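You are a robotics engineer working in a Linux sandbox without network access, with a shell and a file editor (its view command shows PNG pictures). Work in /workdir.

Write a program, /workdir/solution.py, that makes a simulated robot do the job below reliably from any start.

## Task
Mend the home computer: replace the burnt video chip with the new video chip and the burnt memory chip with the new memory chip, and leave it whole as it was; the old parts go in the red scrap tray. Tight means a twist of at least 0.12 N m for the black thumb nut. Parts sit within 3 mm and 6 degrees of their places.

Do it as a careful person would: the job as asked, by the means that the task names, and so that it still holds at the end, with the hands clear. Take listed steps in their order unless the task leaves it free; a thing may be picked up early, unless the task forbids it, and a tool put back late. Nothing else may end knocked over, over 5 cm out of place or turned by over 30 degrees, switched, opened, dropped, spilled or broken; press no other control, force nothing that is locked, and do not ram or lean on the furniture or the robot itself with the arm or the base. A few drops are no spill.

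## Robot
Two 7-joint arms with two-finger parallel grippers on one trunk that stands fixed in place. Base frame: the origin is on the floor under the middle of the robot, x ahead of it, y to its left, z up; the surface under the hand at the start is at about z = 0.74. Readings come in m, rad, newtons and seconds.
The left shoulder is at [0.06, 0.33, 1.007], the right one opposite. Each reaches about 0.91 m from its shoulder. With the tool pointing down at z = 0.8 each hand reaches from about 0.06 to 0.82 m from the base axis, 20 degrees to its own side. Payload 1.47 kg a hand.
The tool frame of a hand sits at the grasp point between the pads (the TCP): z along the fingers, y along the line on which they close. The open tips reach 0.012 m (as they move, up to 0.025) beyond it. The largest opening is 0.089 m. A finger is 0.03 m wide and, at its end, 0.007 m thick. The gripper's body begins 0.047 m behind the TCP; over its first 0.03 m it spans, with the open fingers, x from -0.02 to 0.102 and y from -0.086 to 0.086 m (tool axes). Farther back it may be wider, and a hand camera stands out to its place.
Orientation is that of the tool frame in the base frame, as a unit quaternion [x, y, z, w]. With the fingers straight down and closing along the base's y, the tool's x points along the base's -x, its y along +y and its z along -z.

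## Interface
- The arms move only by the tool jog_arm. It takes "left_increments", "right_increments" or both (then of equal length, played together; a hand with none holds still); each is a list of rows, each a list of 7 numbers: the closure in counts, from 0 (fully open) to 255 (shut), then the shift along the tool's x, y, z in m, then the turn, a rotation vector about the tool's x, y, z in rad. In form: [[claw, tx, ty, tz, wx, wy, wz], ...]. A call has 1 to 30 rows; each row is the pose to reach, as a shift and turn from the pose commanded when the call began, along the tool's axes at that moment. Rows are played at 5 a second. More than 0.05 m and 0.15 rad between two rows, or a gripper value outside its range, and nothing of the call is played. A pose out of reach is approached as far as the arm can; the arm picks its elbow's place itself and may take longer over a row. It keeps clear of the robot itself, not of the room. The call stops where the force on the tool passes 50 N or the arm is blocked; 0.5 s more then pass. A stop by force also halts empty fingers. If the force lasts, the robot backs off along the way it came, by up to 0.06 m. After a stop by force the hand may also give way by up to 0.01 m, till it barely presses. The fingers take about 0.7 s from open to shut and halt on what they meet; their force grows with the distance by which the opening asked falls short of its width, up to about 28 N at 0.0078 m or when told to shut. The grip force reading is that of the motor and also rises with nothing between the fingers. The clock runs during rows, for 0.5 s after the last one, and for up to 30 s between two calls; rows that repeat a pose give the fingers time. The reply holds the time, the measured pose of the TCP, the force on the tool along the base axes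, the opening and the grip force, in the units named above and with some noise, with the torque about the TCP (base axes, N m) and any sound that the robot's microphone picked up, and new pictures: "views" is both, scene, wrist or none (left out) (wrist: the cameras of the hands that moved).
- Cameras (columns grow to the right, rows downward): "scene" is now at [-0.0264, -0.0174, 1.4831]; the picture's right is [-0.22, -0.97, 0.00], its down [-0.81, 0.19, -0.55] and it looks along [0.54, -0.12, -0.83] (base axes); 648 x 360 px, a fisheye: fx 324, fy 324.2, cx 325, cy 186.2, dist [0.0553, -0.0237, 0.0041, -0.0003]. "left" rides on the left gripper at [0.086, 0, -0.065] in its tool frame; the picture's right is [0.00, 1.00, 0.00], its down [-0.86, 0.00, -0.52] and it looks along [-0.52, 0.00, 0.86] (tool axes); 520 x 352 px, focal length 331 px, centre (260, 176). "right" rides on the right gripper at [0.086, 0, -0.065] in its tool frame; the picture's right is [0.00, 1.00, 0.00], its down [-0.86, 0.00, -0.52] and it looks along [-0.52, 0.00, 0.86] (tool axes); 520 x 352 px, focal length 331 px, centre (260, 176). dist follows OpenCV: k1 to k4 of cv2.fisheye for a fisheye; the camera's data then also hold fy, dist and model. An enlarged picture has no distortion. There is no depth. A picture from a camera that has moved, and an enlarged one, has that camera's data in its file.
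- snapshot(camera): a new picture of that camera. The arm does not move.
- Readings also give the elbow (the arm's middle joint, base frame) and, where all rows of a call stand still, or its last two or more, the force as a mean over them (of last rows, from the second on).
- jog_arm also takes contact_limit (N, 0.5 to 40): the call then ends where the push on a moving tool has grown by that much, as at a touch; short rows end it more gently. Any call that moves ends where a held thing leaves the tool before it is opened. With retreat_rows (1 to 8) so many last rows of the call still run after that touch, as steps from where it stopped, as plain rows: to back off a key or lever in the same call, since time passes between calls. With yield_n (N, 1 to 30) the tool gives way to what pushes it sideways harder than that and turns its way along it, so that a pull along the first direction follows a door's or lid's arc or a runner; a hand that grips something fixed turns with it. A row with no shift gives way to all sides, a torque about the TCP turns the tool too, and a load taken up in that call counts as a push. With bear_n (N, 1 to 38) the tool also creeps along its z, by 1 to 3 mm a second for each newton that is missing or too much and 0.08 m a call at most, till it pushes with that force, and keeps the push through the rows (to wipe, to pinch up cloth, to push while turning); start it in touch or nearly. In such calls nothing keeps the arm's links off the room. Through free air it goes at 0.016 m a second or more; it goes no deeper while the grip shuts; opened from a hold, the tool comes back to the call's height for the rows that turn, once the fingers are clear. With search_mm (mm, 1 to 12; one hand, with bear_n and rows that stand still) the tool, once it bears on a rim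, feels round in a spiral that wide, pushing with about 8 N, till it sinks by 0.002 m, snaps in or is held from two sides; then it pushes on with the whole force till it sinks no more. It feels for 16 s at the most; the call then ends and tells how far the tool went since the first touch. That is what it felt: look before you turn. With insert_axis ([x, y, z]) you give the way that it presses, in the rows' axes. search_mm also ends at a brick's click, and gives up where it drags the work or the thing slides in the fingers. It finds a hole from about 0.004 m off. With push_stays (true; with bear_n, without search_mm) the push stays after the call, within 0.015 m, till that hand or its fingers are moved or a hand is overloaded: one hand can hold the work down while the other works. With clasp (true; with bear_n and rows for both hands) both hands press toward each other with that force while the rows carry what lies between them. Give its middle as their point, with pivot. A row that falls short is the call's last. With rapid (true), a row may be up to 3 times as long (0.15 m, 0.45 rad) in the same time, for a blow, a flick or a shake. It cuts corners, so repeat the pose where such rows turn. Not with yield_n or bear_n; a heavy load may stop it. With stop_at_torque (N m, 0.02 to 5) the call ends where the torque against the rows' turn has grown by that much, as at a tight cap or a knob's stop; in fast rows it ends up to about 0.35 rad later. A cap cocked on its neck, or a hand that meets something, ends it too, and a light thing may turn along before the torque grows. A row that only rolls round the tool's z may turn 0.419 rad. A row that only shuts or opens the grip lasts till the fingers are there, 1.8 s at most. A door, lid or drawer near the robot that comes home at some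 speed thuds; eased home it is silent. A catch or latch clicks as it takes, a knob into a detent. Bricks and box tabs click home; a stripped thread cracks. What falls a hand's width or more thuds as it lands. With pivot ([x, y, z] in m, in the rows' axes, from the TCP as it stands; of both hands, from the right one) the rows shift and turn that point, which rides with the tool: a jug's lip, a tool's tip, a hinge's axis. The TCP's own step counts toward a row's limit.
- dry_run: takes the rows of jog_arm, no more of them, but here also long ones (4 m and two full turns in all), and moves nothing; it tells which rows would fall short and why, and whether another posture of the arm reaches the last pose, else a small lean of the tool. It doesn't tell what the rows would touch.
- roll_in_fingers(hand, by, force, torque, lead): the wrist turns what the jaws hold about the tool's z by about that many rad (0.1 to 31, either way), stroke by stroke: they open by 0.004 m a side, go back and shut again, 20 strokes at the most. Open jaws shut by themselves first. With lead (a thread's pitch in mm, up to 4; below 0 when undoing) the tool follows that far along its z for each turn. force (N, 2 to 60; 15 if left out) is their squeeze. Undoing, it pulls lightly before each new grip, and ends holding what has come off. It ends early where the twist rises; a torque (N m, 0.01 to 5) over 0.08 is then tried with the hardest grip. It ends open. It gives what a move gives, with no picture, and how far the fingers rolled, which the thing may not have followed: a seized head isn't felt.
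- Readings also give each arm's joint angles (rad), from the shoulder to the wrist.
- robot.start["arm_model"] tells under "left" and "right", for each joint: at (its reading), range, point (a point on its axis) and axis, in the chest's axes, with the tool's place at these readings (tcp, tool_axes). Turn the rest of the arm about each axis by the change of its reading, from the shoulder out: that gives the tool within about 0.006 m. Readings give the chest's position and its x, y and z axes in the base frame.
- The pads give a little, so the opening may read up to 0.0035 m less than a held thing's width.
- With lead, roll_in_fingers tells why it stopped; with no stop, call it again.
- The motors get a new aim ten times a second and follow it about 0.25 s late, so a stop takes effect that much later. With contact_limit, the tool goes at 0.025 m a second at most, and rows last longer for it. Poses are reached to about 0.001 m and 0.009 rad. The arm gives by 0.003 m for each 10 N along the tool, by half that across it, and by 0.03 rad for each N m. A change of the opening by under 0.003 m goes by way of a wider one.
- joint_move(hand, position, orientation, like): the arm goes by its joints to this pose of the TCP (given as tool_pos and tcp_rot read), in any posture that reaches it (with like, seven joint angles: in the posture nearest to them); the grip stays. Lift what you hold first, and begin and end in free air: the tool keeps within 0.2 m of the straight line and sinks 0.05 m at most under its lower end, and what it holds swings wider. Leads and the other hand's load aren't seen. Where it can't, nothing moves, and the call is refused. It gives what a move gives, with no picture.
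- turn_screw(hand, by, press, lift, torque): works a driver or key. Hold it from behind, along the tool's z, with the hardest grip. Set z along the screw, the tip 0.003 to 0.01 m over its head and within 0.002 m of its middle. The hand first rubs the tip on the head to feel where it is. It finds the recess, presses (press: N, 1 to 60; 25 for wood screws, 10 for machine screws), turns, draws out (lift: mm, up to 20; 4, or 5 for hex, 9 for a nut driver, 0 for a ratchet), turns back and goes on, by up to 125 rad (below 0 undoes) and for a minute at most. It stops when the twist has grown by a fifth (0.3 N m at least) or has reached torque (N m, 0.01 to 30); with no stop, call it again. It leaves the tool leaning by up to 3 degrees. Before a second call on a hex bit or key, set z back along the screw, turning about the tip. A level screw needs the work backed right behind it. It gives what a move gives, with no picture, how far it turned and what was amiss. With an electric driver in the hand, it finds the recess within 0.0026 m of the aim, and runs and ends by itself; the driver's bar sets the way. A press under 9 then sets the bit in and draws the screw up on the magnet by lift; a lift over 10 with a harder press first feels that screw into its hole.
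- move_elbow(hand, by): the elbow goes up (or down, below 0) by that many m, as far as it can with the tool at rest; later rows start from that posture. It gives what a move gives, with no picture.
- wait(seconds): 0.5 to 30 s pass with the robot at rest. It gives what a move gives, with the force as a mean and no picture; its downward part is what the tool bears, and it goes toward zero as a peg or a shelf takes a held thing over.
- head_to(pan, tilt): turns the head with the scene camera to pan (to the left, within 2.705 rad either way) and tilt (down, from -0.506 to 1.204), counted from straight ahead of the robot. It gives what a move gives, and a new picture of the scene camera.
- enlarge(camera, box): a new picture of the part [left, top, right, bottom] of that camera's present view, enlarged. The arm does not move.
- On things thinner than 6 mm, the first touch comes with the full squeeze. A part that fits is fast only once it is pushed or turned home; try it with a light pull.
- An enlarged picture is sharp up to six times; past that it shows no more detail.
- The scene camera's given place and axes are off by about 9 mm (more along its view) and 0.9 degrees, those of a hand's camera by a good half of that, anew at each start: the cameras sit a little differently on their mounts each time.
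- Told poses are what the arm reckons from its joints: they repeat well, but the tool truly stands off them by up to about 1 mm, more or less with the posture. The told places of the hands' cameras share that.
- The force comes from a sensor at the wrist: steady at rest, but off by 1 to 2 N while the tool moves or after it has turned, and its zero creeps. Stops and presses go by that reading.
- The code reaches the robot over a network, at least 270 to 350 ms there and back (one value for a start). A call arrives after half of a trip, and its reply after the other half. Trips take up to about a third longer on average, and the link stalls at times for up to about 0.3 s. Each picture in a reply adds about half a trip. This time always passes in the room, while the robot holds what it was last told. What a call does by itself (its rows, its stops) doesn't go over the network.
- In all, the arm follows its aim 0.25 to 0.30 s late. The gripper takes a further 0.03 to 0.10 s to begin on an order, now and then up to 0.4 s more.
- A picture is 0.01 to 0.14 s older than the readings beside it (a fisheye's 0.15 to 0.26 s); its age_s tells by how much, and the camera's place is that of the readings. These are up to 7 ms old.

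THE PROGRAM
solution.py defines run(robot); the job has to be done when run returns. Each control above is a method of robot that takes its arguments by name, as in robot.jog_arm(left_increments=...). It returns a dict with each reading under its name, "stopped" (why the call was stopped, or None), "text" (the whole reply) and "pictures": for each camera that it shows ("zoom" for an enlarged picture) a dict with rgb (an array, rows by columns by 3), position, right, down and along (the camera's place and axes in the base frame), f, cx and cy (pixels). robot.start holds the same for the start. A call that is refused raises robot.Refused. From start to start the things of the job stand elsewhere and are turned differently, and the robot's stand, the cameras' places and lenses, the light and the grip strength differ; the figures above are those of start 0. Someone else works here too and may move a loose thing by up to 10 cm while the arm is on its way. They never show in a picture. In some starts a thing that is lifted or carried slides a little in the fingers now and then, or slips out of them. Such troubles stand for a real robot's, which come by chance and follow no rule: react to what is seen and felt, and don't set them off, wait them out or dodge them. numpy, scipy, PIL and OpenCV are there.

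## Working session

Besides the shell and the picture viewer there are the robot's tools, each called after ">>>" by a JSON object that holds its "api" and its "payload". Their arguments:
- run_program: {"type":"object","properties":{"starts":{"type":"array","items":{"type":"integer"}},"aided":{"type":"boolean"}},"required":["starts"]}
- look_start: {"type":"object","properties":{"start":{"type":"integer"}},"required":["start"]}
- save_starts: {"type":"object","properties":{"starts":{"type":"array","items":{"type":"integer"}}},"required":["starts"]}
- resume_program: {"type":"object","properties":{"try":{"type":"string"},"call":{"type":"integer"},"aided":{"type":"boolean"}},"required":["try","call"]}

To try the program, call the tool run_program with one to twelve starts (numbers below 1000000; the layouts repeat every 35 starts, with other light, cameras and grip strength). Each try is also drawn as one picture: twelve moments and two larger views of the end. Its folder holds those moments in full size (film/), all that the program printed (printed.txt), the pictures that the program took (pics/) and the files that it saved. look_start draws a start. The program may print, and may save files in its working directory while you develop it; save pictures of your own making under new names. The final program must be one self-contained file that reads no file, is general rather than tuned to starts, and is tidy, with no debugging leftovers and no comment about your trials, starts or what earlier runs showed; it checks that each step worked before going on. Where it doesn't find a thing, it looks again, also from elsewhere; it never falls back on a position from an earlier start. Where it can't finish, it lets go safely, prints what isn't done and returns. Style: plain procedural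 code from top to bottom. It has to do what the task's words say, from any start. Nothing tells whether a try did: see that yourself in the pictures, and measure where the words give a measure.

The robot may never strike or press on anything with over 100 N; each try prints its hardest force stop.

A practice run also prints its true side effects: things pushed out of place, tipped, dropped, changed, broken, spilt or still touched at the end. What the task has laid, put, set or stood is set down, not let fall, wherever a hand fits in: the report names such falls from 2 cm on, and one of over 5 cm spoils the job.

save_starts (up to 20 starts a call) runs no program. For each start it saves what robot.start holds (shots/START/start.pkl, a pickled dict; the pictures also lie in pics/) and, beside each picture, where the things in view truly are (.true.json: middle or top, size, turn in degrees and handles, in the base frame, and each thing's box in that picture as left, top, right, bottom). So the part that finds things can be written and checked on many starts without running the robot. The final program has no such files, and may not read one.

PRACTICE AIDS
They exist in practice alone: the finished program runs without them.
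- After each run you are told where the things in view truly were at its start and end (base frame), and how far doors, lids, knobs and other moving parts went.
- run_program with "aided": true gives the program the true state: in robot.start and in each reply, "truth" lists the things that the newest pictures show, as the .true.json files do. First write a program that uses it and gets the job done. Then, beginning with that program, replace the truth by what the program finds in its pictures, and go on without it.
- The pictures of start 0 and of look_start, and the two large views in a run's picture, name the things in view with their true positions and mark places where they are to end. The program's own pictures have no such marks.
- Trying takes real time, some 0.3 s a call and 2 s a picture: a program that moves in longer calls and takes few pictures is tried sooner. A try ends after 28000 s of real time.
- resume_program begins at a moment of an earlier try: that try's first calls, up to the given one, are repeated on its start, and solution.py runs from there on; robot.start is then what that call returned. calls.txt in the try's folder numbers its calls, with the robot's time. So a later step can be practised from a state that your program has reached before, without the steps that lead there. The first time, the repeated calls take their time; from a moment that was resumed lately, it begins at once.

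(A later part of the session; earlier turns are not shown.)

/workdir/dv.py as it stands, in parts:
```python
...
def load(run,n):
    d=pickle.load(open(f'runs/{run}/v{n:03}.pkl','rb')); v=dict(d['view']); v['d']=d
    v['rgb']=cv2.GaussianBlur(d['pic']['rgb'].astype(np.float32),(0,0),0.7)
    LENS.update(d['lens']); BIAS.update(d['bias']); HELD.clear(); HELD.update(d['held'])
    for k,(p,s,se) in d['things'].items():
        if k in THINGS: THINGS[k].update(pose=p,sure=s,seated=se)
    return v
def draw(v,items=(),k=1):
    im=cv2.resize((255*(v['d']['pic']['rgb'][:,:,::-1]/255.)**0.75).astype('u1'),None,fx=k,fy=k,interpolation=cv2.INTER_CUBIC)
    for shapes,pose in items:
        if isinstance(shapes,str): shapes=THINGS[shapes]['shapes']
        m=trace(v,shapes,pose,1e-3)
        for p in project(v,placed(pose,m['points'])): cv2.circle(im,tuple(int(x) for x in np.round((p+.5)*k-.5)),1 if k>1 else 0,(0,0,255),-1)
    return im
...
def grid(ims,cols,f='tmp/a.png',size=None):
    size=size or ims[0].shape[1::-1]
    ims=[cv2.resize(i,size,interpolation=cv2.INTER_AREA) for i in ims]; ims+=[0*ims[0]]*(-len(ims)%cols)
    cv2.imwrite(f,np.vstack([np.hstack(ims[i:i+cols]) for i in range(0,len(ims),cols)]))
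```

>>> {"api": "run_program", "payload": {"starts": [17,24,12,6], "aided": true}}

```text
start 17: the program ran to its end; ended at 1714 s after 895 calls; force stops 2, the hardest at 50 N; side effects: none; picture: runs/012_start17/film.png
truly, at the start (base frame, m): tin shield middle [0.565, -0.032, 0.777], turned -90.0 degrees; new video chip middle [0.57, 0.102, 0.745], turned 10.0 degrees; new memory chip middle [0.445, -0.024, 0.745], turned 2.0 degrees; sound chip middle [0.527, -0.146, 0.758], turned -90.0 degrees; system chip middle [0.563, -0.146, 0.758], turned -90.0 degrees; black thumb nut middle [0.613, 0.03, 0.791], turned -90.0 degrees; black thumb nut middle [0.613, -0.094, 0.791], turned -90.0 degrees; black thumb nut middle [0.517, -0.094, 0.791], turned -90.0 degrees; scrap top [0.74, -0.135, 0.744], turned -90.0 degrees; control panel middle [0.59, -0.335, 0.753], turned 0.0 degrees; panel rest middle [0.59, -0.335, 0.746], turned 0.0 degrees
truly, at the end (base frame, m): tin shield middle [0.386, 0.205, 0.764], turned -90.0 degrees; new video chip middle [0.734, -0.111, 0.758], turned -44.0 degrees; processor chip middle [0.566, -0.028, 0.758], turned -90.0 degrees; new memory chip middle [0.445, -0.024, 0.745], turned 2.0 degrees; system chip middle [0.563, -0.146, 0.758], turned -90.0 degrees; heat sink middle [0.376, 0.016, 0.749], turned -90.0 degrees; clock board middle [0.53, -0.026, 0.769], turned -90.0 degrees; burnt video chip middle [0.735, -0.111, 0.749], turned -90.0 degrees; scrap top [0.74, -0.135, 0.744], turned -90.0 degrees; yellow cloth middle [0.563, 0.505, 0.76], its own corners [[0.459, 0.548, 0.75], [0.501, 0.466, 0.741], [0.616, 0.416, 0.741], [0.585, 0.573, 0.742]], 23% lying open; folded black t-shirt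 middle [0.392, 0.79, 0.775], turned -89.0 degrees; arcade stick case middle [0.565, -0.58, 0.771], turned -90.0 degrees; folded black t-shirt middle [0.402, 0.795, 0.754], turned -91.0 degrees; stall tray middle [0.455, 0.795, 0.754], turned -90.0 degrees; control panel middle [0.59, -0.335, 0.753], turned 0.0 degrees; panel rest middle [0.59, -0.335, 0.746], turned 0.0 degrees
480 Setback: the right arm did not get to its goal
700 Setback: the left arm was stopped: stopped in row 1 (left hand): the force on the tool passed its limit at 50 N (the readings are from after the stop); the commanded pose is now the measured one
853 Setback: the left arm was stopped: stopped in row 18 (left hand): the force on the tool passed its limit at 50 N (the readings are from after the stop); the commanded pose is now the measured one
1038 Setback: the burnt video chip is nowhere to be seen
1217 Setback: the burnt video chip is nowhere to be seen
1392 Setback: the burnt video chip is nowhere to be seen
1535 Setback: the right arm did not get to its goal
1708 Setback: the burnt video chip is nowhere to be seen
1714 Not done: scrap the burnt video chip
1714 Not done: fit the new video chip
1714 Not done: fit the heat sink
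1714 Not done: take off the clock board
1714 Not done: scrap the burnt memory chip
1714 Not done: fit the new memory chip
1714 Not done: fit the clock board
1714 Not done: fit the shield
1714 Not done: fit the far left nut
1714 Not done: fit the far right nut
1714 Not done: fit the near nut

start 24: the program ran to its end; ended at 1654 s after 798 calls; force stops 0; side effects: none; picture: runs/012_start24/film.png
truly, at the start (base frame, m): tin shield middle [0.565, -0.032, 0.777], turned -90.0 degrees; new video chip middle [0.42, 0.005, 0.745], turned -43.0 degrees; new memory chip middle [0.434, -0.084, 0.745], turned 33.0 degrees; sound chip middle [0.527, -0.146, 0.758], turned -90.0 degrees; system chip middle [0.563, -0.146, 0.758], turned -90.0 degrees; black thumb nut middle [0.613, 0.03, 0.791], turned -90.0 degrees; black thumb nut middle [0.613, -0.094, 0.791], turned -90.0 degrees; black thumb nut middle [0.517, -0.094, 0.791], turned -90.0 degrees; scrap top [0.74, -0.135, 0.744], turned -90.0 degrees; control panel middle [0.59, -0.335, 0.753], turned 0.0 degrees; panel rest middle [0.59, -0.335, 0.746], turned 0.0 degrees
truly, at the end (base frame, m): tin shield middle [0.415, 0.206, 0.764], turned -90.0 degrees; new video chip middle [0.745, -0.115, 0.756], turned -56.0 degrees; processor chip middle [0.566, -0.028, 0.758], turned -90.0 degrees; new memory chip middle [0.434, -0.084, 0.745], turned 33.0 degrees; sound chip middle [0.527, -0.146, 0.758], turned -90.0 degrees; system chip middle [0.563, -0.146, 0.758], turned -90.0 degrees; heat sink middle [0.361, -0.042, 0.749], turned -90.0 degrees; clock board middle [0.53, -0.026, 0.769], turned -90.0 degrees; burnt video chip middle [0.733, -0.112, 0.749], turned -90.0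 degrees; scrap top [0.74, -0.135, 0.744], turned -90.0 degrees; yellow cloth middle [0.563, 0.505, 0.76], its own corners [[0.459, 0.548, 0.75], [0.501, 0.466, 0.741], [0.616, 0.416, 0.741], [0.585, 0.573, 0.742]], 23% lying open; arcade stick case middle [0.565, -0.58, 0.771], turned -90.0 degrees; folded black t-shirt middle [0.392, 0.79, 0.775], turned -89.0 degrees; folded black t-shirt middle [0.402, 0.795, 0.754], turned -91.0 degrees; stall tray middle [0.455, 0.795, 0.754], turned -90.0 degrees; control panel middle [0.59, -0.335, 0.753], turned 0.0 degrees
543 Setback: the burnt video chip is not in the tray
769 Setback: the burnt video chip is nowhere to be seen
900 Setback: the right arm did not get to its goal
1043 Setback: the left arm did not get to its goal
1180 Setback: the left arm did not get to its goal
1318 Setback: the left arm did not get to its goal
1519 Setback: the burnt video chip is nowhere to be seen
1648 Setback: the left arm did not get to its goal
1653 Not done: scrap the burnt video chip
1653 Not done: fit the new video chip
1653 Not done: fit the heat sink
1653 Not done: take off the clock board
1653 Not done: scrap the burnt memory chip
1653 Not done: fit the new memory chip
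1653 Not done: fit the clock board
1653 Not done: fit the shield
1653 Not done: fit the far left nut
1653 Not done: fit the far right nut
1653 Not done: fit the near nut

start 12: the program ran to its end; ended at 1461 s after 809 calls; force stops 0; side effects: none; picture: runs/012_start12/film.png
truly, at the start (base frame, m): tin shield middle [0.665, 0.068, 0.777], turned -90.0 degrees; new video chip middle [0.767, -0.093, 0.745], turned -85.0 degrees; new memory chip middle [0.764, 0.199, 0.745], turned -91.0 degrees; sound chip middle [0.627, -0.046, 0.758], turned -90.0 degrees; system chip middle [0.663, -0.046, 0.758], turned -90.0 degrees; black thumb nut middle [0.713, 0.13, 0.791], turned -90.0 degrees; black thumb nut middle [0.713, 0.006, 0.791], turned -90.0 degrees; black thumb nut middle [0.617, 0.006, 0.791], turned -90.0 degrees; scrap top [0.84, -0.035, 0.744], turned -90.0 degrees; control panel middle [0.69, -0.235, 0.753], turned 0.0 degrees; panel rest middle [0.69, -0.235, 0.746], turned 0.0 degrees
truly, at the end (base frame, m): 
455 Setback: the shield is nowhere to be seen
874 Setback: the shield needs a better grip
961 Setback: the shield is nowhere to be seen
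1050 Setback: the far left nut needs a better grip
1114 Setback: the far left nut needs a better grip
1167 Setback: the far left nut needs a better grip
1220 Setback: the far left nut needs a better grip
1273 Setback: the far left nut needs a better grip
1374 Setback: the far left nut slipped out of the fingers
1398 Setback: the left arm did not get to its goal
1448 Setback: the far left nut needs a better grip
1461 Not done: fit the far left nut
1461 Not done: fit the far right nut
1461 Not done: fit the near nut

start 6: the program ran to its end; ended at 644 s after 311 calls; force stops 0; side effects: none; picture: runs/012_start6/film.png
truly, at the start (base frame, m): tin shield middle [0.565, -0.082, 0.777], turned -90.0 degrees; new video chip middle [0.797, -0.069, 0.745], turned -82.0 degrees; new memory chip middle [0.699, -0.008, 0.752], turned 112.0 degrees; sound chip middle [0.527, -0.196, 0.758], turned -90.0 degrees; system chip middle [0.563, -0.196, 0.758], turned -90.0 degrees; black thumb nut middle [0.613, -0.02, 0.791], turned -90.0 degrees; black thumb nut middle [0.613, -0.144, 0.791], turned -90.0 degrees; black thumb nut middle [0.517, -0.144, 0.791], turned -90.0 degrees; scrap top [0.699, -0.223, 0.744], turned -86.0 degrees; control panel middle [0.59, -0.385, 0.753], turned 0.0 degrees; panel rest middle [0.59, -0.385, 0.746], turned 0.0 degrees; red scrap tray middle [0.699, -0.223, 0.751], turned -86.0 degrees
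truly, at the end (base frame, m): tin shield middle [0.46, 0.156, 0.764], turned -90.0 degrees; new video chip middle [0.797, -0.069, 0.745], turned -82.0 degrees; processor chip middle [0.566, -0.078, 0.758], turned -90.0 degrees; sound chip middle [0.527, -0.196, 0.758], turned -90.0 degrees; system chip middle [0.563, -0.196, 0.758], turned -90.0 degrees; heat sink middle [0.405, -0.018, 0.749], turned -90.0 degrees; clock board middle [0.53, -0.076, 0.769], turned -90.0 degrees; black thumb nut middle [0.419, -0.142, 0.748], turned 156.0 degrees; black thumb nut middle [0.413, -0.084, 0.748], turned 115.0 degrees; burnt video chip middle [0.692, -0.199, 0.749], turned -90.0 degrees; scrap top [0.699, -0.223, 0.744], turned -86.0 degrees; folded black t-shirt middle [0.392, 0.74, 0.775], turned -89.0 degrees; folded black t-shirt middle [0.402, 0.745, 0.754], turned -91.0 degrees; yellow cloth middle [0.563, 0.455, 0.76], its own corners [[0.459, 0.498, 0.75], [0.501, 0.416, 0.741], [0.616, 0.366, 0.741], [0.585, 0.523, 0.742]], 23% lying open; stall tray middle [0.455, 0.745, 0.754], turned -90.0 degrees; arcade stick case middle [0.565, -0.63, 0.771], turned -90.0 degrees
592 Setback: the burnt video chip is not in the tray
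610 Setback: no grip reaches the burnt video chip
615 Setback: no grip reaches the burnt video chip
619 Setback: no grip reaches the burnt video chip
624 Setback: no grip reaches the burnt video chip
628 Setback: no grip reaches the burnt video chip
632 Setback: no grip reaches the burnt video chip
636 Setback: no grip reaches the burnt video chip
644 Not done: scrap the burnt video chip
644 Not done: fit the new video chip
644 Not done: fit the heat sink
644 Not done: take off the clock board
644 Not done: scrap the burnt memory chip
644 Not done: fit the new memory chip
644 Not done: fit the clock board
644 Not done: fit the shield
644 Not done: fit the far left nut
644 Not done: fit the far right nut
644 Not done: fit the near nut
```

```bash
cd /workdir; cat > lg.sh <<'EOF'
#!/bin/bash
# lg.sh run t0 t1 [grep -v pattern]
awk -v a=$2 -v b=$3 '$1>=a && $1<=b' runs/$1/log.txt | grep -v "${4:-zzzz}" | sed -E 's/(sight view[0-9]+|combine \[[^]]*\]).* -> /\1 -> /; s/ t0\.0\)/)/g; s/  +/ /g' | cut -c1-${W:-230}
EOF
chmod +x lg.sh; ./lg.sh 012_start12 80 1120 'sight\|combine\|set_down\|candid'
```

```text
 83.5 calibrate left -> (665.1 68.3 740.0 y-89.9) [ 0.1 -2. 3.5 -3.9 -12.5 -5.3 3.8] bias [ 0. 0. -0.7] T[[665 68 777] y-90.0 t0 z[0.752, 0.801]] 
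 83.5 get_bearings -> None scrap tray(834.4 -37.2 740.0 y-90.0) chip pad(837.4 103.8 740.0 y-90.0) new video chip(761.6 -92.3 740.0 y-90.0) new memory chip(762.7 197.4 740.0 y-90.0){'left': array([ 0. , 0. , -0.7]), 'right': array
 83.5 >>> take_off far left nut call 44 real 143
 107.5 examine far left nut (713.1 130.4 783.0 y-89.9) True -> (713.2 130.4 783.0 y-82.6) T[[713 130 791] y-90.0 t0 z[0.783, 0.799]] T[[713 6 791] y-90.0 t0 z[0.783, 0.799]] T[[617 6 791] y-90.0 t0 z[0.783, 0.799]] 
 107.5 plan_proper_grip far left nut -> [left (713.1 130.4 811.0 y-89.9 t-0.0) 0.0200] 
 182.8 unscrew left -> None 
 182.8 take far left nut [..] -> None (0.2 -0.2 27.7 y0.1 t-0.2) op 0.0196 
 191.7 >>> take_off far right nut call 77 real 277
 198.1 examine far right nut (713.2 6.4 783.0 y-89.9) True -> (713.3 6.0 783.0 y-91.1) T[[698 249 748] y-125.0 t0 z[0.74, 0.756]] T[[713 6 791] y-90.0 t0 z[0.783, 0.799]] T[[617 6 791] y-90.0 t0 z[0.783, 0.799]] 
 198.1 plan_proper_grip far right nut -> [left (712.3 6.8 811.0 y-89.9 t-2.5) 0.0200] 
 279.3 unscrew left -> None 
 279.3 take far right nut [..] -> None (-1.0 -0.1 27.5 y-0.1 t-2.6) op 0.0185 
 289.1 >>> take_off near nut call 111 real 412
 293.0 examine near nut (617.2 6.2 783.0 y-89.9) True -> (617.1 6.3 783.0 y-104.7) T[[698 249 748] y-125.0 t0 z[0.74, 0.756]] T[[518 18 748] y-68.0 t0 z[0.74, 0.756]] T[[617 6 791] y-90.0 t0 z[0.783, 0.799]] 
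 293.0 plan_proper_grip near nut -> [left (617.2 6.2 811.0 y-89.9 t-0.0) 0.0200] 
 367.6 unscrew left -> None 
 367.6 take near nut [..] -> None (-0.2 -0.3 28.0 y0.1 t-0.4) op 0.0185 
 376.6 >>> take_off shield call 143 real 515
 385.9 examine shield (665.1 68.3 752.0 y-89.9) True -> None T[[665 68 777] y-90.0 t0 z[0.752, 0.801]] 
 409.6 examine shield (468.4 -7.2 740.0 y-180.0) -> None T[[665 68 777] y-90.0 t0 z[0.752, 0.801]] cpu4.3
 455.0 PRINT Setback: the shield is nowhere to be seen
 455.0 >>> take_off shield call 182 real 602
 460.4 examine shield (665.1 68.3 752.0 y-89.9) True -> (665.1 68.6 752.0 y-90.0) T[[665 68 777] y-90.0 t0 z[0.752, 0.801]] 
 460.4 plan_proper_grip shield -> [left (665.1 68.3 811.1 y-89.9 t-0.0) 0.0040] 
 480.6 take shield [..] -> None (-0.2 0.5 59.3 y-0.1 t-0.2) op 0.004 
 490.9 >>> take_off heat sink call 200 real 639
 495.5 examine heat sink (701.1 72.3 758.0 y-89.9) True -> (701.1 72.0 758.0 y-89.9) T[[701 72 767] y-90.0 t0 z[0.758, 0.776]] 
 495.5 plan_proper_grip heat sink -> [left (701.1 72.3 790.0 y-89.9 t-0.0) 0.0220] 
 507.3 take heat sink [..] -> None (0.4 -0.4 31.7 y-0.2 t-0.2) op 0.022 
 518.4 >>> scrap burnt video chip call 218 real 663
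 532.3 examine scrap tray (834.4 -37.2 740.0 y-90.0) False -> (839.5 -33.9 740.0 y-89.9) T[[840 -35 751] y-90.0 t0 z[0.74, 0.762]] 
 545.5 examine burnt video chip (701.1 72.3 753.0 y-89.9) True -> (701.9 72.2 753.0 y-86.7) T[[701 72 758] y-90.0 t0 z[0.753, 0.762]] 
 545.5 plan_proper_grip burnt video chip -> [left (701.1 72.3 783.2 y-89.9 t-0.0) 0.0160] 
 555.4 take burnt video chip [..] -> None (0.9 0.3 30.8 y-0.2 t-0.4) op 0.0141 
 564.9 examine scrap tray (839.5 -33.9 740.0 y-89.9) True -> (839.6 -35.0 740.0 y-89.9) T[[840 -35 751] y-90.0 t0 z[0.74, 0.762]] 
 564.9 plan_tray_place -> (829.6 -13.5 783.3 y-30.2 t-35.3) 
 584.9 examine burnt video chip (844.9 -22.3 744.0 y-29.9) False -> (849.5 -24.7 744.0 y-29.4) T[[850 -25 749] y-29.0 t0 z[0.744, 0.753]] 
 584.9 >>> fit new video chip call 256 real 730
 602.4 examine new video chip (761.6 -92.3 740.0 y-90.0) False -> (775.2 -62.9 740.0 y-84.4) T[[775 -64 745] y-84.0 t0 z[0.74, 0.749]] 
 602.4 plan_proper_grip new video chip -> None 
 602.4 plan_any_grip new video chip [..] -> [right (764.5 -64.0 766.1 y5.6 t-12.0) 0.0510] 
 611.5 take new video chip [..] -> None (3.0 -2.6 26.7 y89.9 t-12.2) op 0.0508 
 632.3 examine new video chip (464.7 71.7 740.0 y-90.3) False -> (464.5 69.2 740.0 y-90.4) T[[464 69 745] y-90.0 t0 z[0.74, 0.749]] 
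 632.3 plan_proper_grip new video chip -> [left (464.5 69.2 770.2 y-90.4 t-0.0) 0.0160] 
 649.4 take new video chip [..] -> None (0.0 0.0 29.8 y0.3 t-0.4) op 0.0141 
 656.6 inspect_grip -> True (-0.4 0.1 31.0 y0.0 t-0.5)(701.2 72.6 768.7 y-89.7 t0.4)T[[701 73 773] y-90.0 t0 z[0.768, 0.778]] 
 663.2 insert -> True 
 670.2 examine new video chip (701.1 72.3 753.0 y-89.9) True -> (701.1 72.3 753.0 y-90.1) T[[701 72 758] y-90.0 t0 z[0.753, 0.762]] 
 670.2 >>> fit heat sink call 304 real 815
 674.5 examine heat sink (521.0 88.0 740.0 y-89.9) True -> (520.7 87.3 740.0 y-90.0) T[[521 88 749] y-90.0 t0 z[0.74, 0.758]] 
 674.5 plan_proper_grip heat sink -> [left (520.7 87.3 772.0 y-90.0 t-0.0) 0.0220] 
 685.1 take heat sink [..] -> None (-0.2 -0.2 31.9 y-0.1 t-0.2) op 0.022 
 691.5 inspect_grip -> True (-0.6 0.1 32.4 y-0.3 t-0.2)(699.7 72.2 773.9 y-89.9 t0.2)T[[700 72 784] y-90.0 t0 z[0.775, 0.793]] 
 698.6 insert -> True 
 703.8 examine heat sink (701.1 72.3 758.0 y-89.9) True -> (701.0 71.9 758.0 y-89.9) T[[701 72 767] y-90.0 t0 z[0.758, 0.776]] 
 703.8 >>> take_off clock board call 329 real 850
 707.4 examine clock board (630.1 74.3 761.0 y-89.9) True -> (629.8 74.1 761.0 y-89.9) T[[630 74 769] y-90.0 t0 z[0.761, 0.776]] 
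 707.4 plan_proper_grip clock board -> [left (630.1 72.3 793.9 y-89.9 t-0.0) 0.0240] 
 714.4 take clock board [..] -> None (-1.7 -0.1 32.8 y-0.2 t-0.3) op 0.024 
 722.0 >>> scrap burnt memory chip call 341 real 868
 725.0 examine burnt memory chip (630.1 74.3 753.0 y-89.9) True -> (630.1 74.3 753.0 y-89.9) T[[630 74 758] y-90.0 t0 z[0.753, 0.762]] 
 725.0 plan_proper_grip burnt memory chip -> [left (630.1 74.3 783.2 y-89.9 t-0.0) 0.0160] 
 735.3 take burnt memory chip [..] -> None (0.8 0.1 30.2 y0.1 t-0.0) op 0.0141 
 742.0 examine scrap tray (839.6 -35.0 740.0 y-89.9) True -> (840.0 -35.6 740.0 y-89.8) T[[840 -35 751] y-90.0 t0 z[0.74, 0.762]] 
 742.0 plan_tray_place -> (825.9 -54.1 777.9 y-14.9 t-42.0) 
 772.8 examine burnt memory chip (846.0 -58.8 744.0 y-15.0) False -> (850.9 -59.5 744.0 y-14.4) T[[851 -60 749] y-14.0 t0 z[0.744, 0.753]] 
 772.8 >>> fit new memory chip call 370 real 919
 789.1 examine new memory chip (762.7 197.4 740.0 y-90.0) False -> (764.2 199.5 740.0 y-91.4) T[[764 199 745] y-91.0 t0 z[0.74, 0.749]] 
 789.1 plan_proper_grip new memory chip -> [left (764.2 199.5 770.2 y-91.4 t-0.0) 0.0160] 
 802.0 take new memory chip [..] -> None (-0.0 0.3 30.1 y-0.3 t-0.3) op 0.0141 
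 808.9 inspect_grip -> True (-0.1 0.1 31.3 y-0.2 t-0.3)(630.2 75.4 768.6 y-90.5 t0.2)T[[630 75 774] y-91.0 t0 z[0.769, 0.778]] 
 815.5 insert -> True 
 820.6 examine new memory chip (630.1 74.3 753.0 y-89.9) True -> (630.2 74.1 753.0 y-90.0) T[[630 74 758] y-90.0 t0 z[0.753, 0.762]] 
 820.6 >>> fit clock board call 401 real 965
 824.2 examine clock board (510.3 89.1 740.0 y-90.1) True -> (510.3 88.8 740.0 y-90.0) T[[510 89 747] y-90.0 t0 z[0.74, 0.755]] 
 824.2 plan_proper_grip clock board -> [left (510.3 86.8 772.9 y-90.0 t-0.0) 0.0240] 
 833.9 take clock board [..] -> None (-2.9 0.1 32.0 y0.0 t-0.4) op 0.024 
 838.3 inspect_grip -> True (-3.7 -0.0 33.0 y-0.3 t-0.5)(630.7 74.4 776.4 y-89.6 t0.1)T[[630 74 784] y-90.0 t0 z[0.777, 0.792]] 
 845.0 insert -> True 
 851.0 examine clock board (630.1 74.3 761.0 y-89.9) True -> (630.3 74.2 761.0 y-90.2) T[[630 74 769] y-90.0 t0 z[0.761, 0.776]] 
 851.0 >>> fit shield call 425 real 994
 855.2 examine shield (590.8 306.4 740.0 y-89.8) True -> (591.2 305.7 740.0 y-89.8) T[[591 306 764] y-90.0 t0 z[0.74, 0.788]] 
 855.2 plan_proper_grip shield -> [left (591.2 305.7 799.1 y-89.8 t-0.0) 0.0040] 
 866.9 take shield [..] -> None (-0.3 0.4 60.2 y-0.0 t-0.4) op 0.004 
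 873.9 inspect_grip -> False (-0.3 0.4 60.2 y-0.0 t-0.4)(665.8 68.5 776.5 y-89.9 t0.1)T[[666 68 801] y-90.0 t0 z[0.777, 0.826]] 
 873.9 insert -> False 
 873.9 PRINT Setback: the shield needs a better grip
 884.9 >>> fit shield call 447 real 1027
 892.9 examine shield (591.5 305.1 740.0 y-89.8) True -> None T[[591 305 764] y-90.0 t0 z[0.74, 0.788]] 
 915.7 examine shield (468.4 -7.2 740.0 y-180.0) -> None T[[591 305 764] y-90.0 t0 z[0.74, 0.788]] cpu4.5
 961.1 PRINT Setback: the shield is nowhere to be seen
 961.1 >>> fit shield call 485 real 1111
 971.0 examine shield (591.5 305.1 740.0 y-89.8) True -> (591.4 304.7 740.0 y-89.8) T[[591 305 764] y-90.0 t0 z[0.74, 0.788]] 
 971.0 plan_proper_grip shield -> [left (591.4 304.7 799.1 y-89.8) 0.0040] 
 979.5 take shield [..] -> None (0.3 -0.4 58.8 y0.3 t-0.3) op 0.004 
 988.4 inspect_grip -> True (0.1 -0.1 59.3 y0.0 t-0.3)(665.3 68.5 776.0 y-89.6 t0.3)T[[665 68 801] y-90.0 t0 z[0.776, 0.825]] 
 996.1 insert -> True 
1002.0 examine shield (665.1 68.3 752.0 y-89.9) True -> (665.1 68.2 752.0 y-89.4) T[[665 68 777] y-90.0 t0 z[0.752, 0.801]] 
1002.0 >>> fit far left nut call 509 real 1159
1008.4 examine far left nut (699.0 249.5 740.0 y-89.9) True -> (698.7 248.6 740.0 y-82.3) T[[698 249 748] y-125.0 t0 z[0.74, 0.756]] T[[512 -38 748] y-158.0 t0 z[0.74, 0.756]] 
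1008.4 plan_proper_grip far left nut -> [left (698.7 248.6 768.0 y-82.3 t-0.0) 0.0200] 
1020.3 take far left nut [..] -> None (0.7 0.3 27.8 y-0.3 t-0.2) op 0.02 
1025.2 inspect_grip -> True (-3.8 -0.0 30.8 y-0.3 t-2.5)(711.8 135.3 803.1 y-89.9 t2.6)T[[712 131 814] y-132.0 t0 z[0.806, 0.822]] T[[512 -38 748] y-158.0 t0 z[0.74, 0.756]] 
1050.2 inspect_grip -> False (-11.4 0.1 35.7 y-0.3 t-8.9)(712.9 135.4 792.5 y-89.8 t5.9)T[[713 125 809] y-132.0 t2 z[0.801, 0.818]] T[[512 -38 748] y-158.0 t0 z[0.74, 0.756]] 
1050.2 insert -> False 
1050.2 PRINT Setback: the far left nut needs a better grip
1060.0 >>> fit far left nut call 552 real 1223
1067.4 examine far left nut (697.8 247.4 740.0 y-89.7) True -> (697.6 238.8 741.6 y-98.3 t7.2) T[[698 237 748] y-132.0 t0 z[0.74, 0.756]] T[[512 -38 748] y-158.0 t0 z[0.74, 0.756]] 
1067.4 plan_proper_grip far left nut -> None 
1067.4 plan_any_grip far left nut [..] -> [left (699.4 237.7 767.2 y-97.9 t-4.2) 0.0200] 
1076.6 take far left nut [..] -> None (-1.9 -0.3 25.5 y0.1 t-6.2) op 0.0191 
1092.7 examine far left nut (698.2 247.4 740.0 y-89.9) False -> None T[[697 247 748] y-114.0 t0 z[0.74, 0.756]] T[[512 -38 748] y-158.0 t0 z[0.74, 0.756]] 
1105.7 examine far left nut (698.3 243.8 740.0 y0.0) -> (696.9 247.0 741.5 y-32.1 t6.4) T[[697 247 748] y-114.0 t0 z[0.74, 0.756]] T[[512 -38 748] y-158.0 t0 z[0.74, 0.756]] 
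1105.7 plan_proper_grip far left nut -> None 
1105.7 plan_any_grip far left nut [..] -> [left (696.9 245.5 766.8 y-32.4 t-2.8) 0.0200] 
1114.0 take far left nut [..] -> None (-1.3 -0.7 25.3 y-0.1 t-6.0) op 0.0196 
1114.0 PRINT Setback: the far left nut needs a better grip
```

```bash
cd /workdir && ./lg.sh 012_start12 1002 1110 'examine\|plan\|take\|candid\|set_down' | cut -c1-130; ./lg.sh 012_start12 380 390 | cut -c1-130;  ./lg.sh 012_start12 850 895 | grep sight;  W=330 ./lg.sh 012_start17 440 860 'combine\|candid\|set_down\|examine\|sight' | head -30
```

```text
1002.0 sight view78 -> (665.2 68.2 752.3 y-89.5 t0.2) sup 0.97 like 0.30 
1002.0 combine [view78] -> (665.1 68.2 752.0 y-89.4) 0.97/0.31 
1002.0 >>> fit far left nut call 509 real 1159
1008.4 sight view79 -> (698.6 255.1 734.6 y-93.4 t8.5) sup 0.53 like 0.45 
1008.4 combine [view79] -> (698.7 248.6 740.0 y-82.3) 0.69/0.59 
1025.2 sight view80 -> (711.7 135.4 803.1 y-89.9 t2.7) sup 0.76 like 0.73 
1025.2 combine [view80] -> (711.8 135.3 803.1 y-89.9 t2.6) 0.75/0.73 
1025.2 inspect_grip -> True (-3.8 -0.0 30.8 y-0.3 t-2.5)(711.8 135.3 803.1 y-89.9 t2.6)T[[712 131 814] y-132.0 t0 z[0.806, 0.822]]
1050.2 sight view81 -> (712.9 132.6 794.7 y-89.8 t4.4) sup 0.60 like 0.77 
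1050.2 combine [view81] -> (712.9 135.4 792.5 y-89.8 t5.9) 0.66/0.79 
1050.2 inspect_grip -> False (-11.4 0.1 35.7 y-0.3 t-8.9)(712.9 135.4 792.5 y-89.8 t5.9)T[[713 125 809] y-132.0 t2 z[0.801, 0.818]
1050.2 insert -> False 
1050.2 PRINT Setback: the far left nut needs a better grip
1060.0 >>> fit far left nut call 552 real 1223
1062.9 sight view82 -> (698.0 242.0 736.1 y-86.1 t8.3) sup 0.62 like 0.48 
1062.9 combine [view82] -> (697.8 237.1 740.0 y-98.7) 0.69/0.62 
1067.4 sight view83 -> (696.1 239.6 738.4 y-85.0 t7.4) sup 0.78 like 0.53 
1067.4 combine [view82 view83] -> (697.0 239.4 739.2 y-92.7 t7.2) 0.51/0.54 0.72/0.56 
1067.4 combine [view82 view83] -> (697.6 238.8 741.6 y-98.3 t7.2) 0.30/0.51 0.58/0.55 
1088.0 sight view84 -> (697.3 247.3 745.2 y-99.3 t23.8) sup 0.77 like 0.45 
1092.7 sight view85 -> (696.3 247.7 740.9 y-102.0 t10.1) sup 0.85 like 0.47 
1092.7 combine [view84 view85] -> (696.5 247.9 739.2 y-99.9 t5.8) 0.61/0.56 0.73/0.50 
1101.1 sight view87 -> (697.4 247.6 745.0 y-8.1 t24.9) sup 0.76 like 0.46 
1105.7 sight view88 -> (696.3 247.5 741.8 y-11.0 t11.4) sup 0.81 like 0.47 
1105.7 combine [view87 view88] -> (696.6 247.6 740.0 y-19.3 t6.4) 0.54/0.58 0.72/0.51 
1105.7 combine [view87 view88] -> (696.9 247.0 741.5 y-32.1 t6.4) 0.35/0.57 0.54/0.49 
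 380.9 sight view18 -> (665.5 47.3 752.1 y-90.0 t0.2) sup 0.73 like 0.23 
 380.9 combine [view18] -> (665.5 47.2 752.0 y-89.9) 0.73/0.23 
 385.9 sight view19 -> (664.7 28.0 749.9 y-89.9 t2.1) sup 0.57 like 0.15 
 385.9 examine shield (665.1 68.3 752.0 y-89.9) True -> None T[[665 68 777] y-90.0 t0 z[0.752, 0.801]] 
 851.0 sight view60 -> (630.3 74.4 760.6 y-90.2 t0.4) sup 0.85 like 0.70 
 855.2 sight view61 -> (591.2 306.1 739.5 y-89.8 t0.2) sup 0.95 like 0.24 
 873.9 sight view62 -> (665.9 68.2 776.6 y-89.8 t0.2) sup 0.95 like 0.12 
 888.0 sight view63 -> (591.8 283.9 739.5 y-89.8) sup 0.74 like 0.21 
 892.9 sight view64 -> (591.3 305.2 739.4 y-89.8 t0.1) sup 0.97 like 0.32 
 441.4 plan_proper_grip burnt video chip -> [right (601.9 -28.1 783.2 y90.0 t-0.0) 0.0160] 
 448.9 take burnt video chip [..] -> None (0.1 -0.1 30.1 y-179.8 t-0.1) op 0.0141 
 453.8 plan_tray_place -> (734.3 -111.8 774.1 y90.2 t-0.1) 
 479.6 PRINT Setback: the right arm did not get to its goal
 479.6 >>> scrap burnt video chip call 230 real 599
 547.2 plan_proper_grip burnt video chip -> [left (570.4 101.7 770.2 y10.0) 0.0160] 
 555.0 take burnt video chip [..] -> None (-0.1 -0.1 30.3 y-0.0 t-0.4) op 0.0141 cpu15.2
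 563.5 plan_tray_place -> (726.8 -104.0 781.4 y-45.0 t-21.4) 
 699.1 !! 355 stops so far: 1, the hardest at 50 N | stopped in row 1 (left hand): the force on the tool passed its limit at 50 N (the readings are from after the stop); the commanded pose is now the measured one
 700.3 PRINT Setback: the left arm was stopped: stopped in row 1 (left hand): the force on the tool passed its limit at 50 N (the readings are from after the stop); the commanded pose is now the measured one
 700.3 >>> scrap burnt video chip call 355 real 838
 847.5 !! 432 stops so far: 2, the hardest at 50 N | stopped in row 18 (left hand): the force on the tool passed its limit at 50 N (the readings are from after the stop); the commanded pose is now the measured one
 852.6 PRINT Setback: the left arm was stopped: stopped in row 18 (left hand): the force on the tool passed its limit at 50 N (the readings are from after the stop); the commanded pose is now the measured one
 852.6 >>> scrap burnt video chip call 432 real 995
```

```bash
cd /workdir && cat > mv.sh <<'EOF'
#!/bin/bash
awk -v a=$2 -v b=$3 '$2>=a && $2<=b' runs/$1/moves.txt | sed -E "s/\{'contact_limit': /{c/; s/stopped in row [0-9]+ \((left|right) hand\)://; s/  +/ /g" | cut -c1-${W:-170}
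EOF
chmod +x mv.sh; ./mv.sh 012_start17 462 480; echo; ./mv.sh 012_start17 685 701; echo; ./mv.sh 012_start17 835 849;  cat > t5.py <<'EOF'
exec(open('dv.py').read())
ims=[draw(load('012_start12',n)) for n in (79,80,81,84,85,15,18,62,63)]
grid(ims,3)
EOF
python3 t5.py
```

```text
220 463.4 r 1 0 (734.2 -111.1 807.6 y90.2 t-0.3) F [0.0, -0.1, 0.1] Mz 0.0 op 0.0888 0.0 j7 -1.44 
223 469.3 r 8 0 (687.5 -93.6 803.5 y29.7 t-0.1) F [0.5, 0.1, 0.2] Mz 0.02 op 0.0888 0.1 j7 -0.473 
226 474.5 r 8 0 (734.3 -111.8 910.3 y90.2 t-1.4) F [-0.2, -0.3, 0.2] Mz 0.01 op 0.0888 0.0 j7 -1.396 
229 478.6 r 4 0 (872.2 -107.5 815.7 y92.3 t-33.4) F [-7.1, -1.2, 7.4] Mz -0.06 op 0.0879 0.0 j7 -1.503 
230 479.6 r 1 0 (874.6 -107.3 815.6 y92.4 t-34.5) F [-9.4, -3.3, 12.9] Mz -0.1 op 0.0876 0.1 j7 -1.51 

348 687.7 l 10 0 (740.4 -29.0 909.6 y-90.9 t-14.9) F [-1.0, -0.3, 0.1] Mz 0.01 op 0.0888 0.0 j7 -1.093 
351 691.8 l 3 0 (653.9 -89.3 828.8 y-90.0 t-2.6) F [-0.6, -0.2, 0.1] Mz -0.01 op 0.0888 0.2 j7 -0.956 
354 699.1 l 15 0 (890.7 50.9 829.5 y-44.6 t-66.7) F [-9.7, 1.5, 0.5] Mz 0.57 op 0.0876 0.0 j7 -0.443 
355 700.3 l 1 0 (895.8 53.2 828.4 y-46.8 t-68.6) F [-9.1, -2.8, -0.6] Mz 0.49 op 0.0864 0.0 j7 -0.415 stops so far: 1, the hardest at 50 N | the force on the tool passed 

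426 837.7 r 14 0 (702.5 -87.3 817.1 y90.2 t-0.6) F [0.0, -0.5, 0.3] Mz 0.01 op 0.0888 0.0 j7 -1.527 stops so far: 1, the hardest at 50 N
427 839.5 r 1 0 (702.4 -87.1 800.9 y90.2 t-0.5) F [0.0, -0.4, -0.1] Mz 0.0 op 0.0888 0.0 j7 -1.536 stops so far: 1, the hardest at 50 N
430 843.8 r 1 0 (702.0 -86.2 816.3 y90.2 t-0.4) F [0.0, -0.6, -0.3] Mz 0.01 op 0.0888 0.0 j7 -1.529 stops so far: 1, the hardest at 50 N
431 847.5 r 14 0 (299.9 -520.0 1000.8 y90.2 t-0.3) F [-0.2, -0.6, 0.1] Mz 0.0 op 0.0888 0.1 j7 -2.58 stops so far: 1, the hardest at 50 N
```

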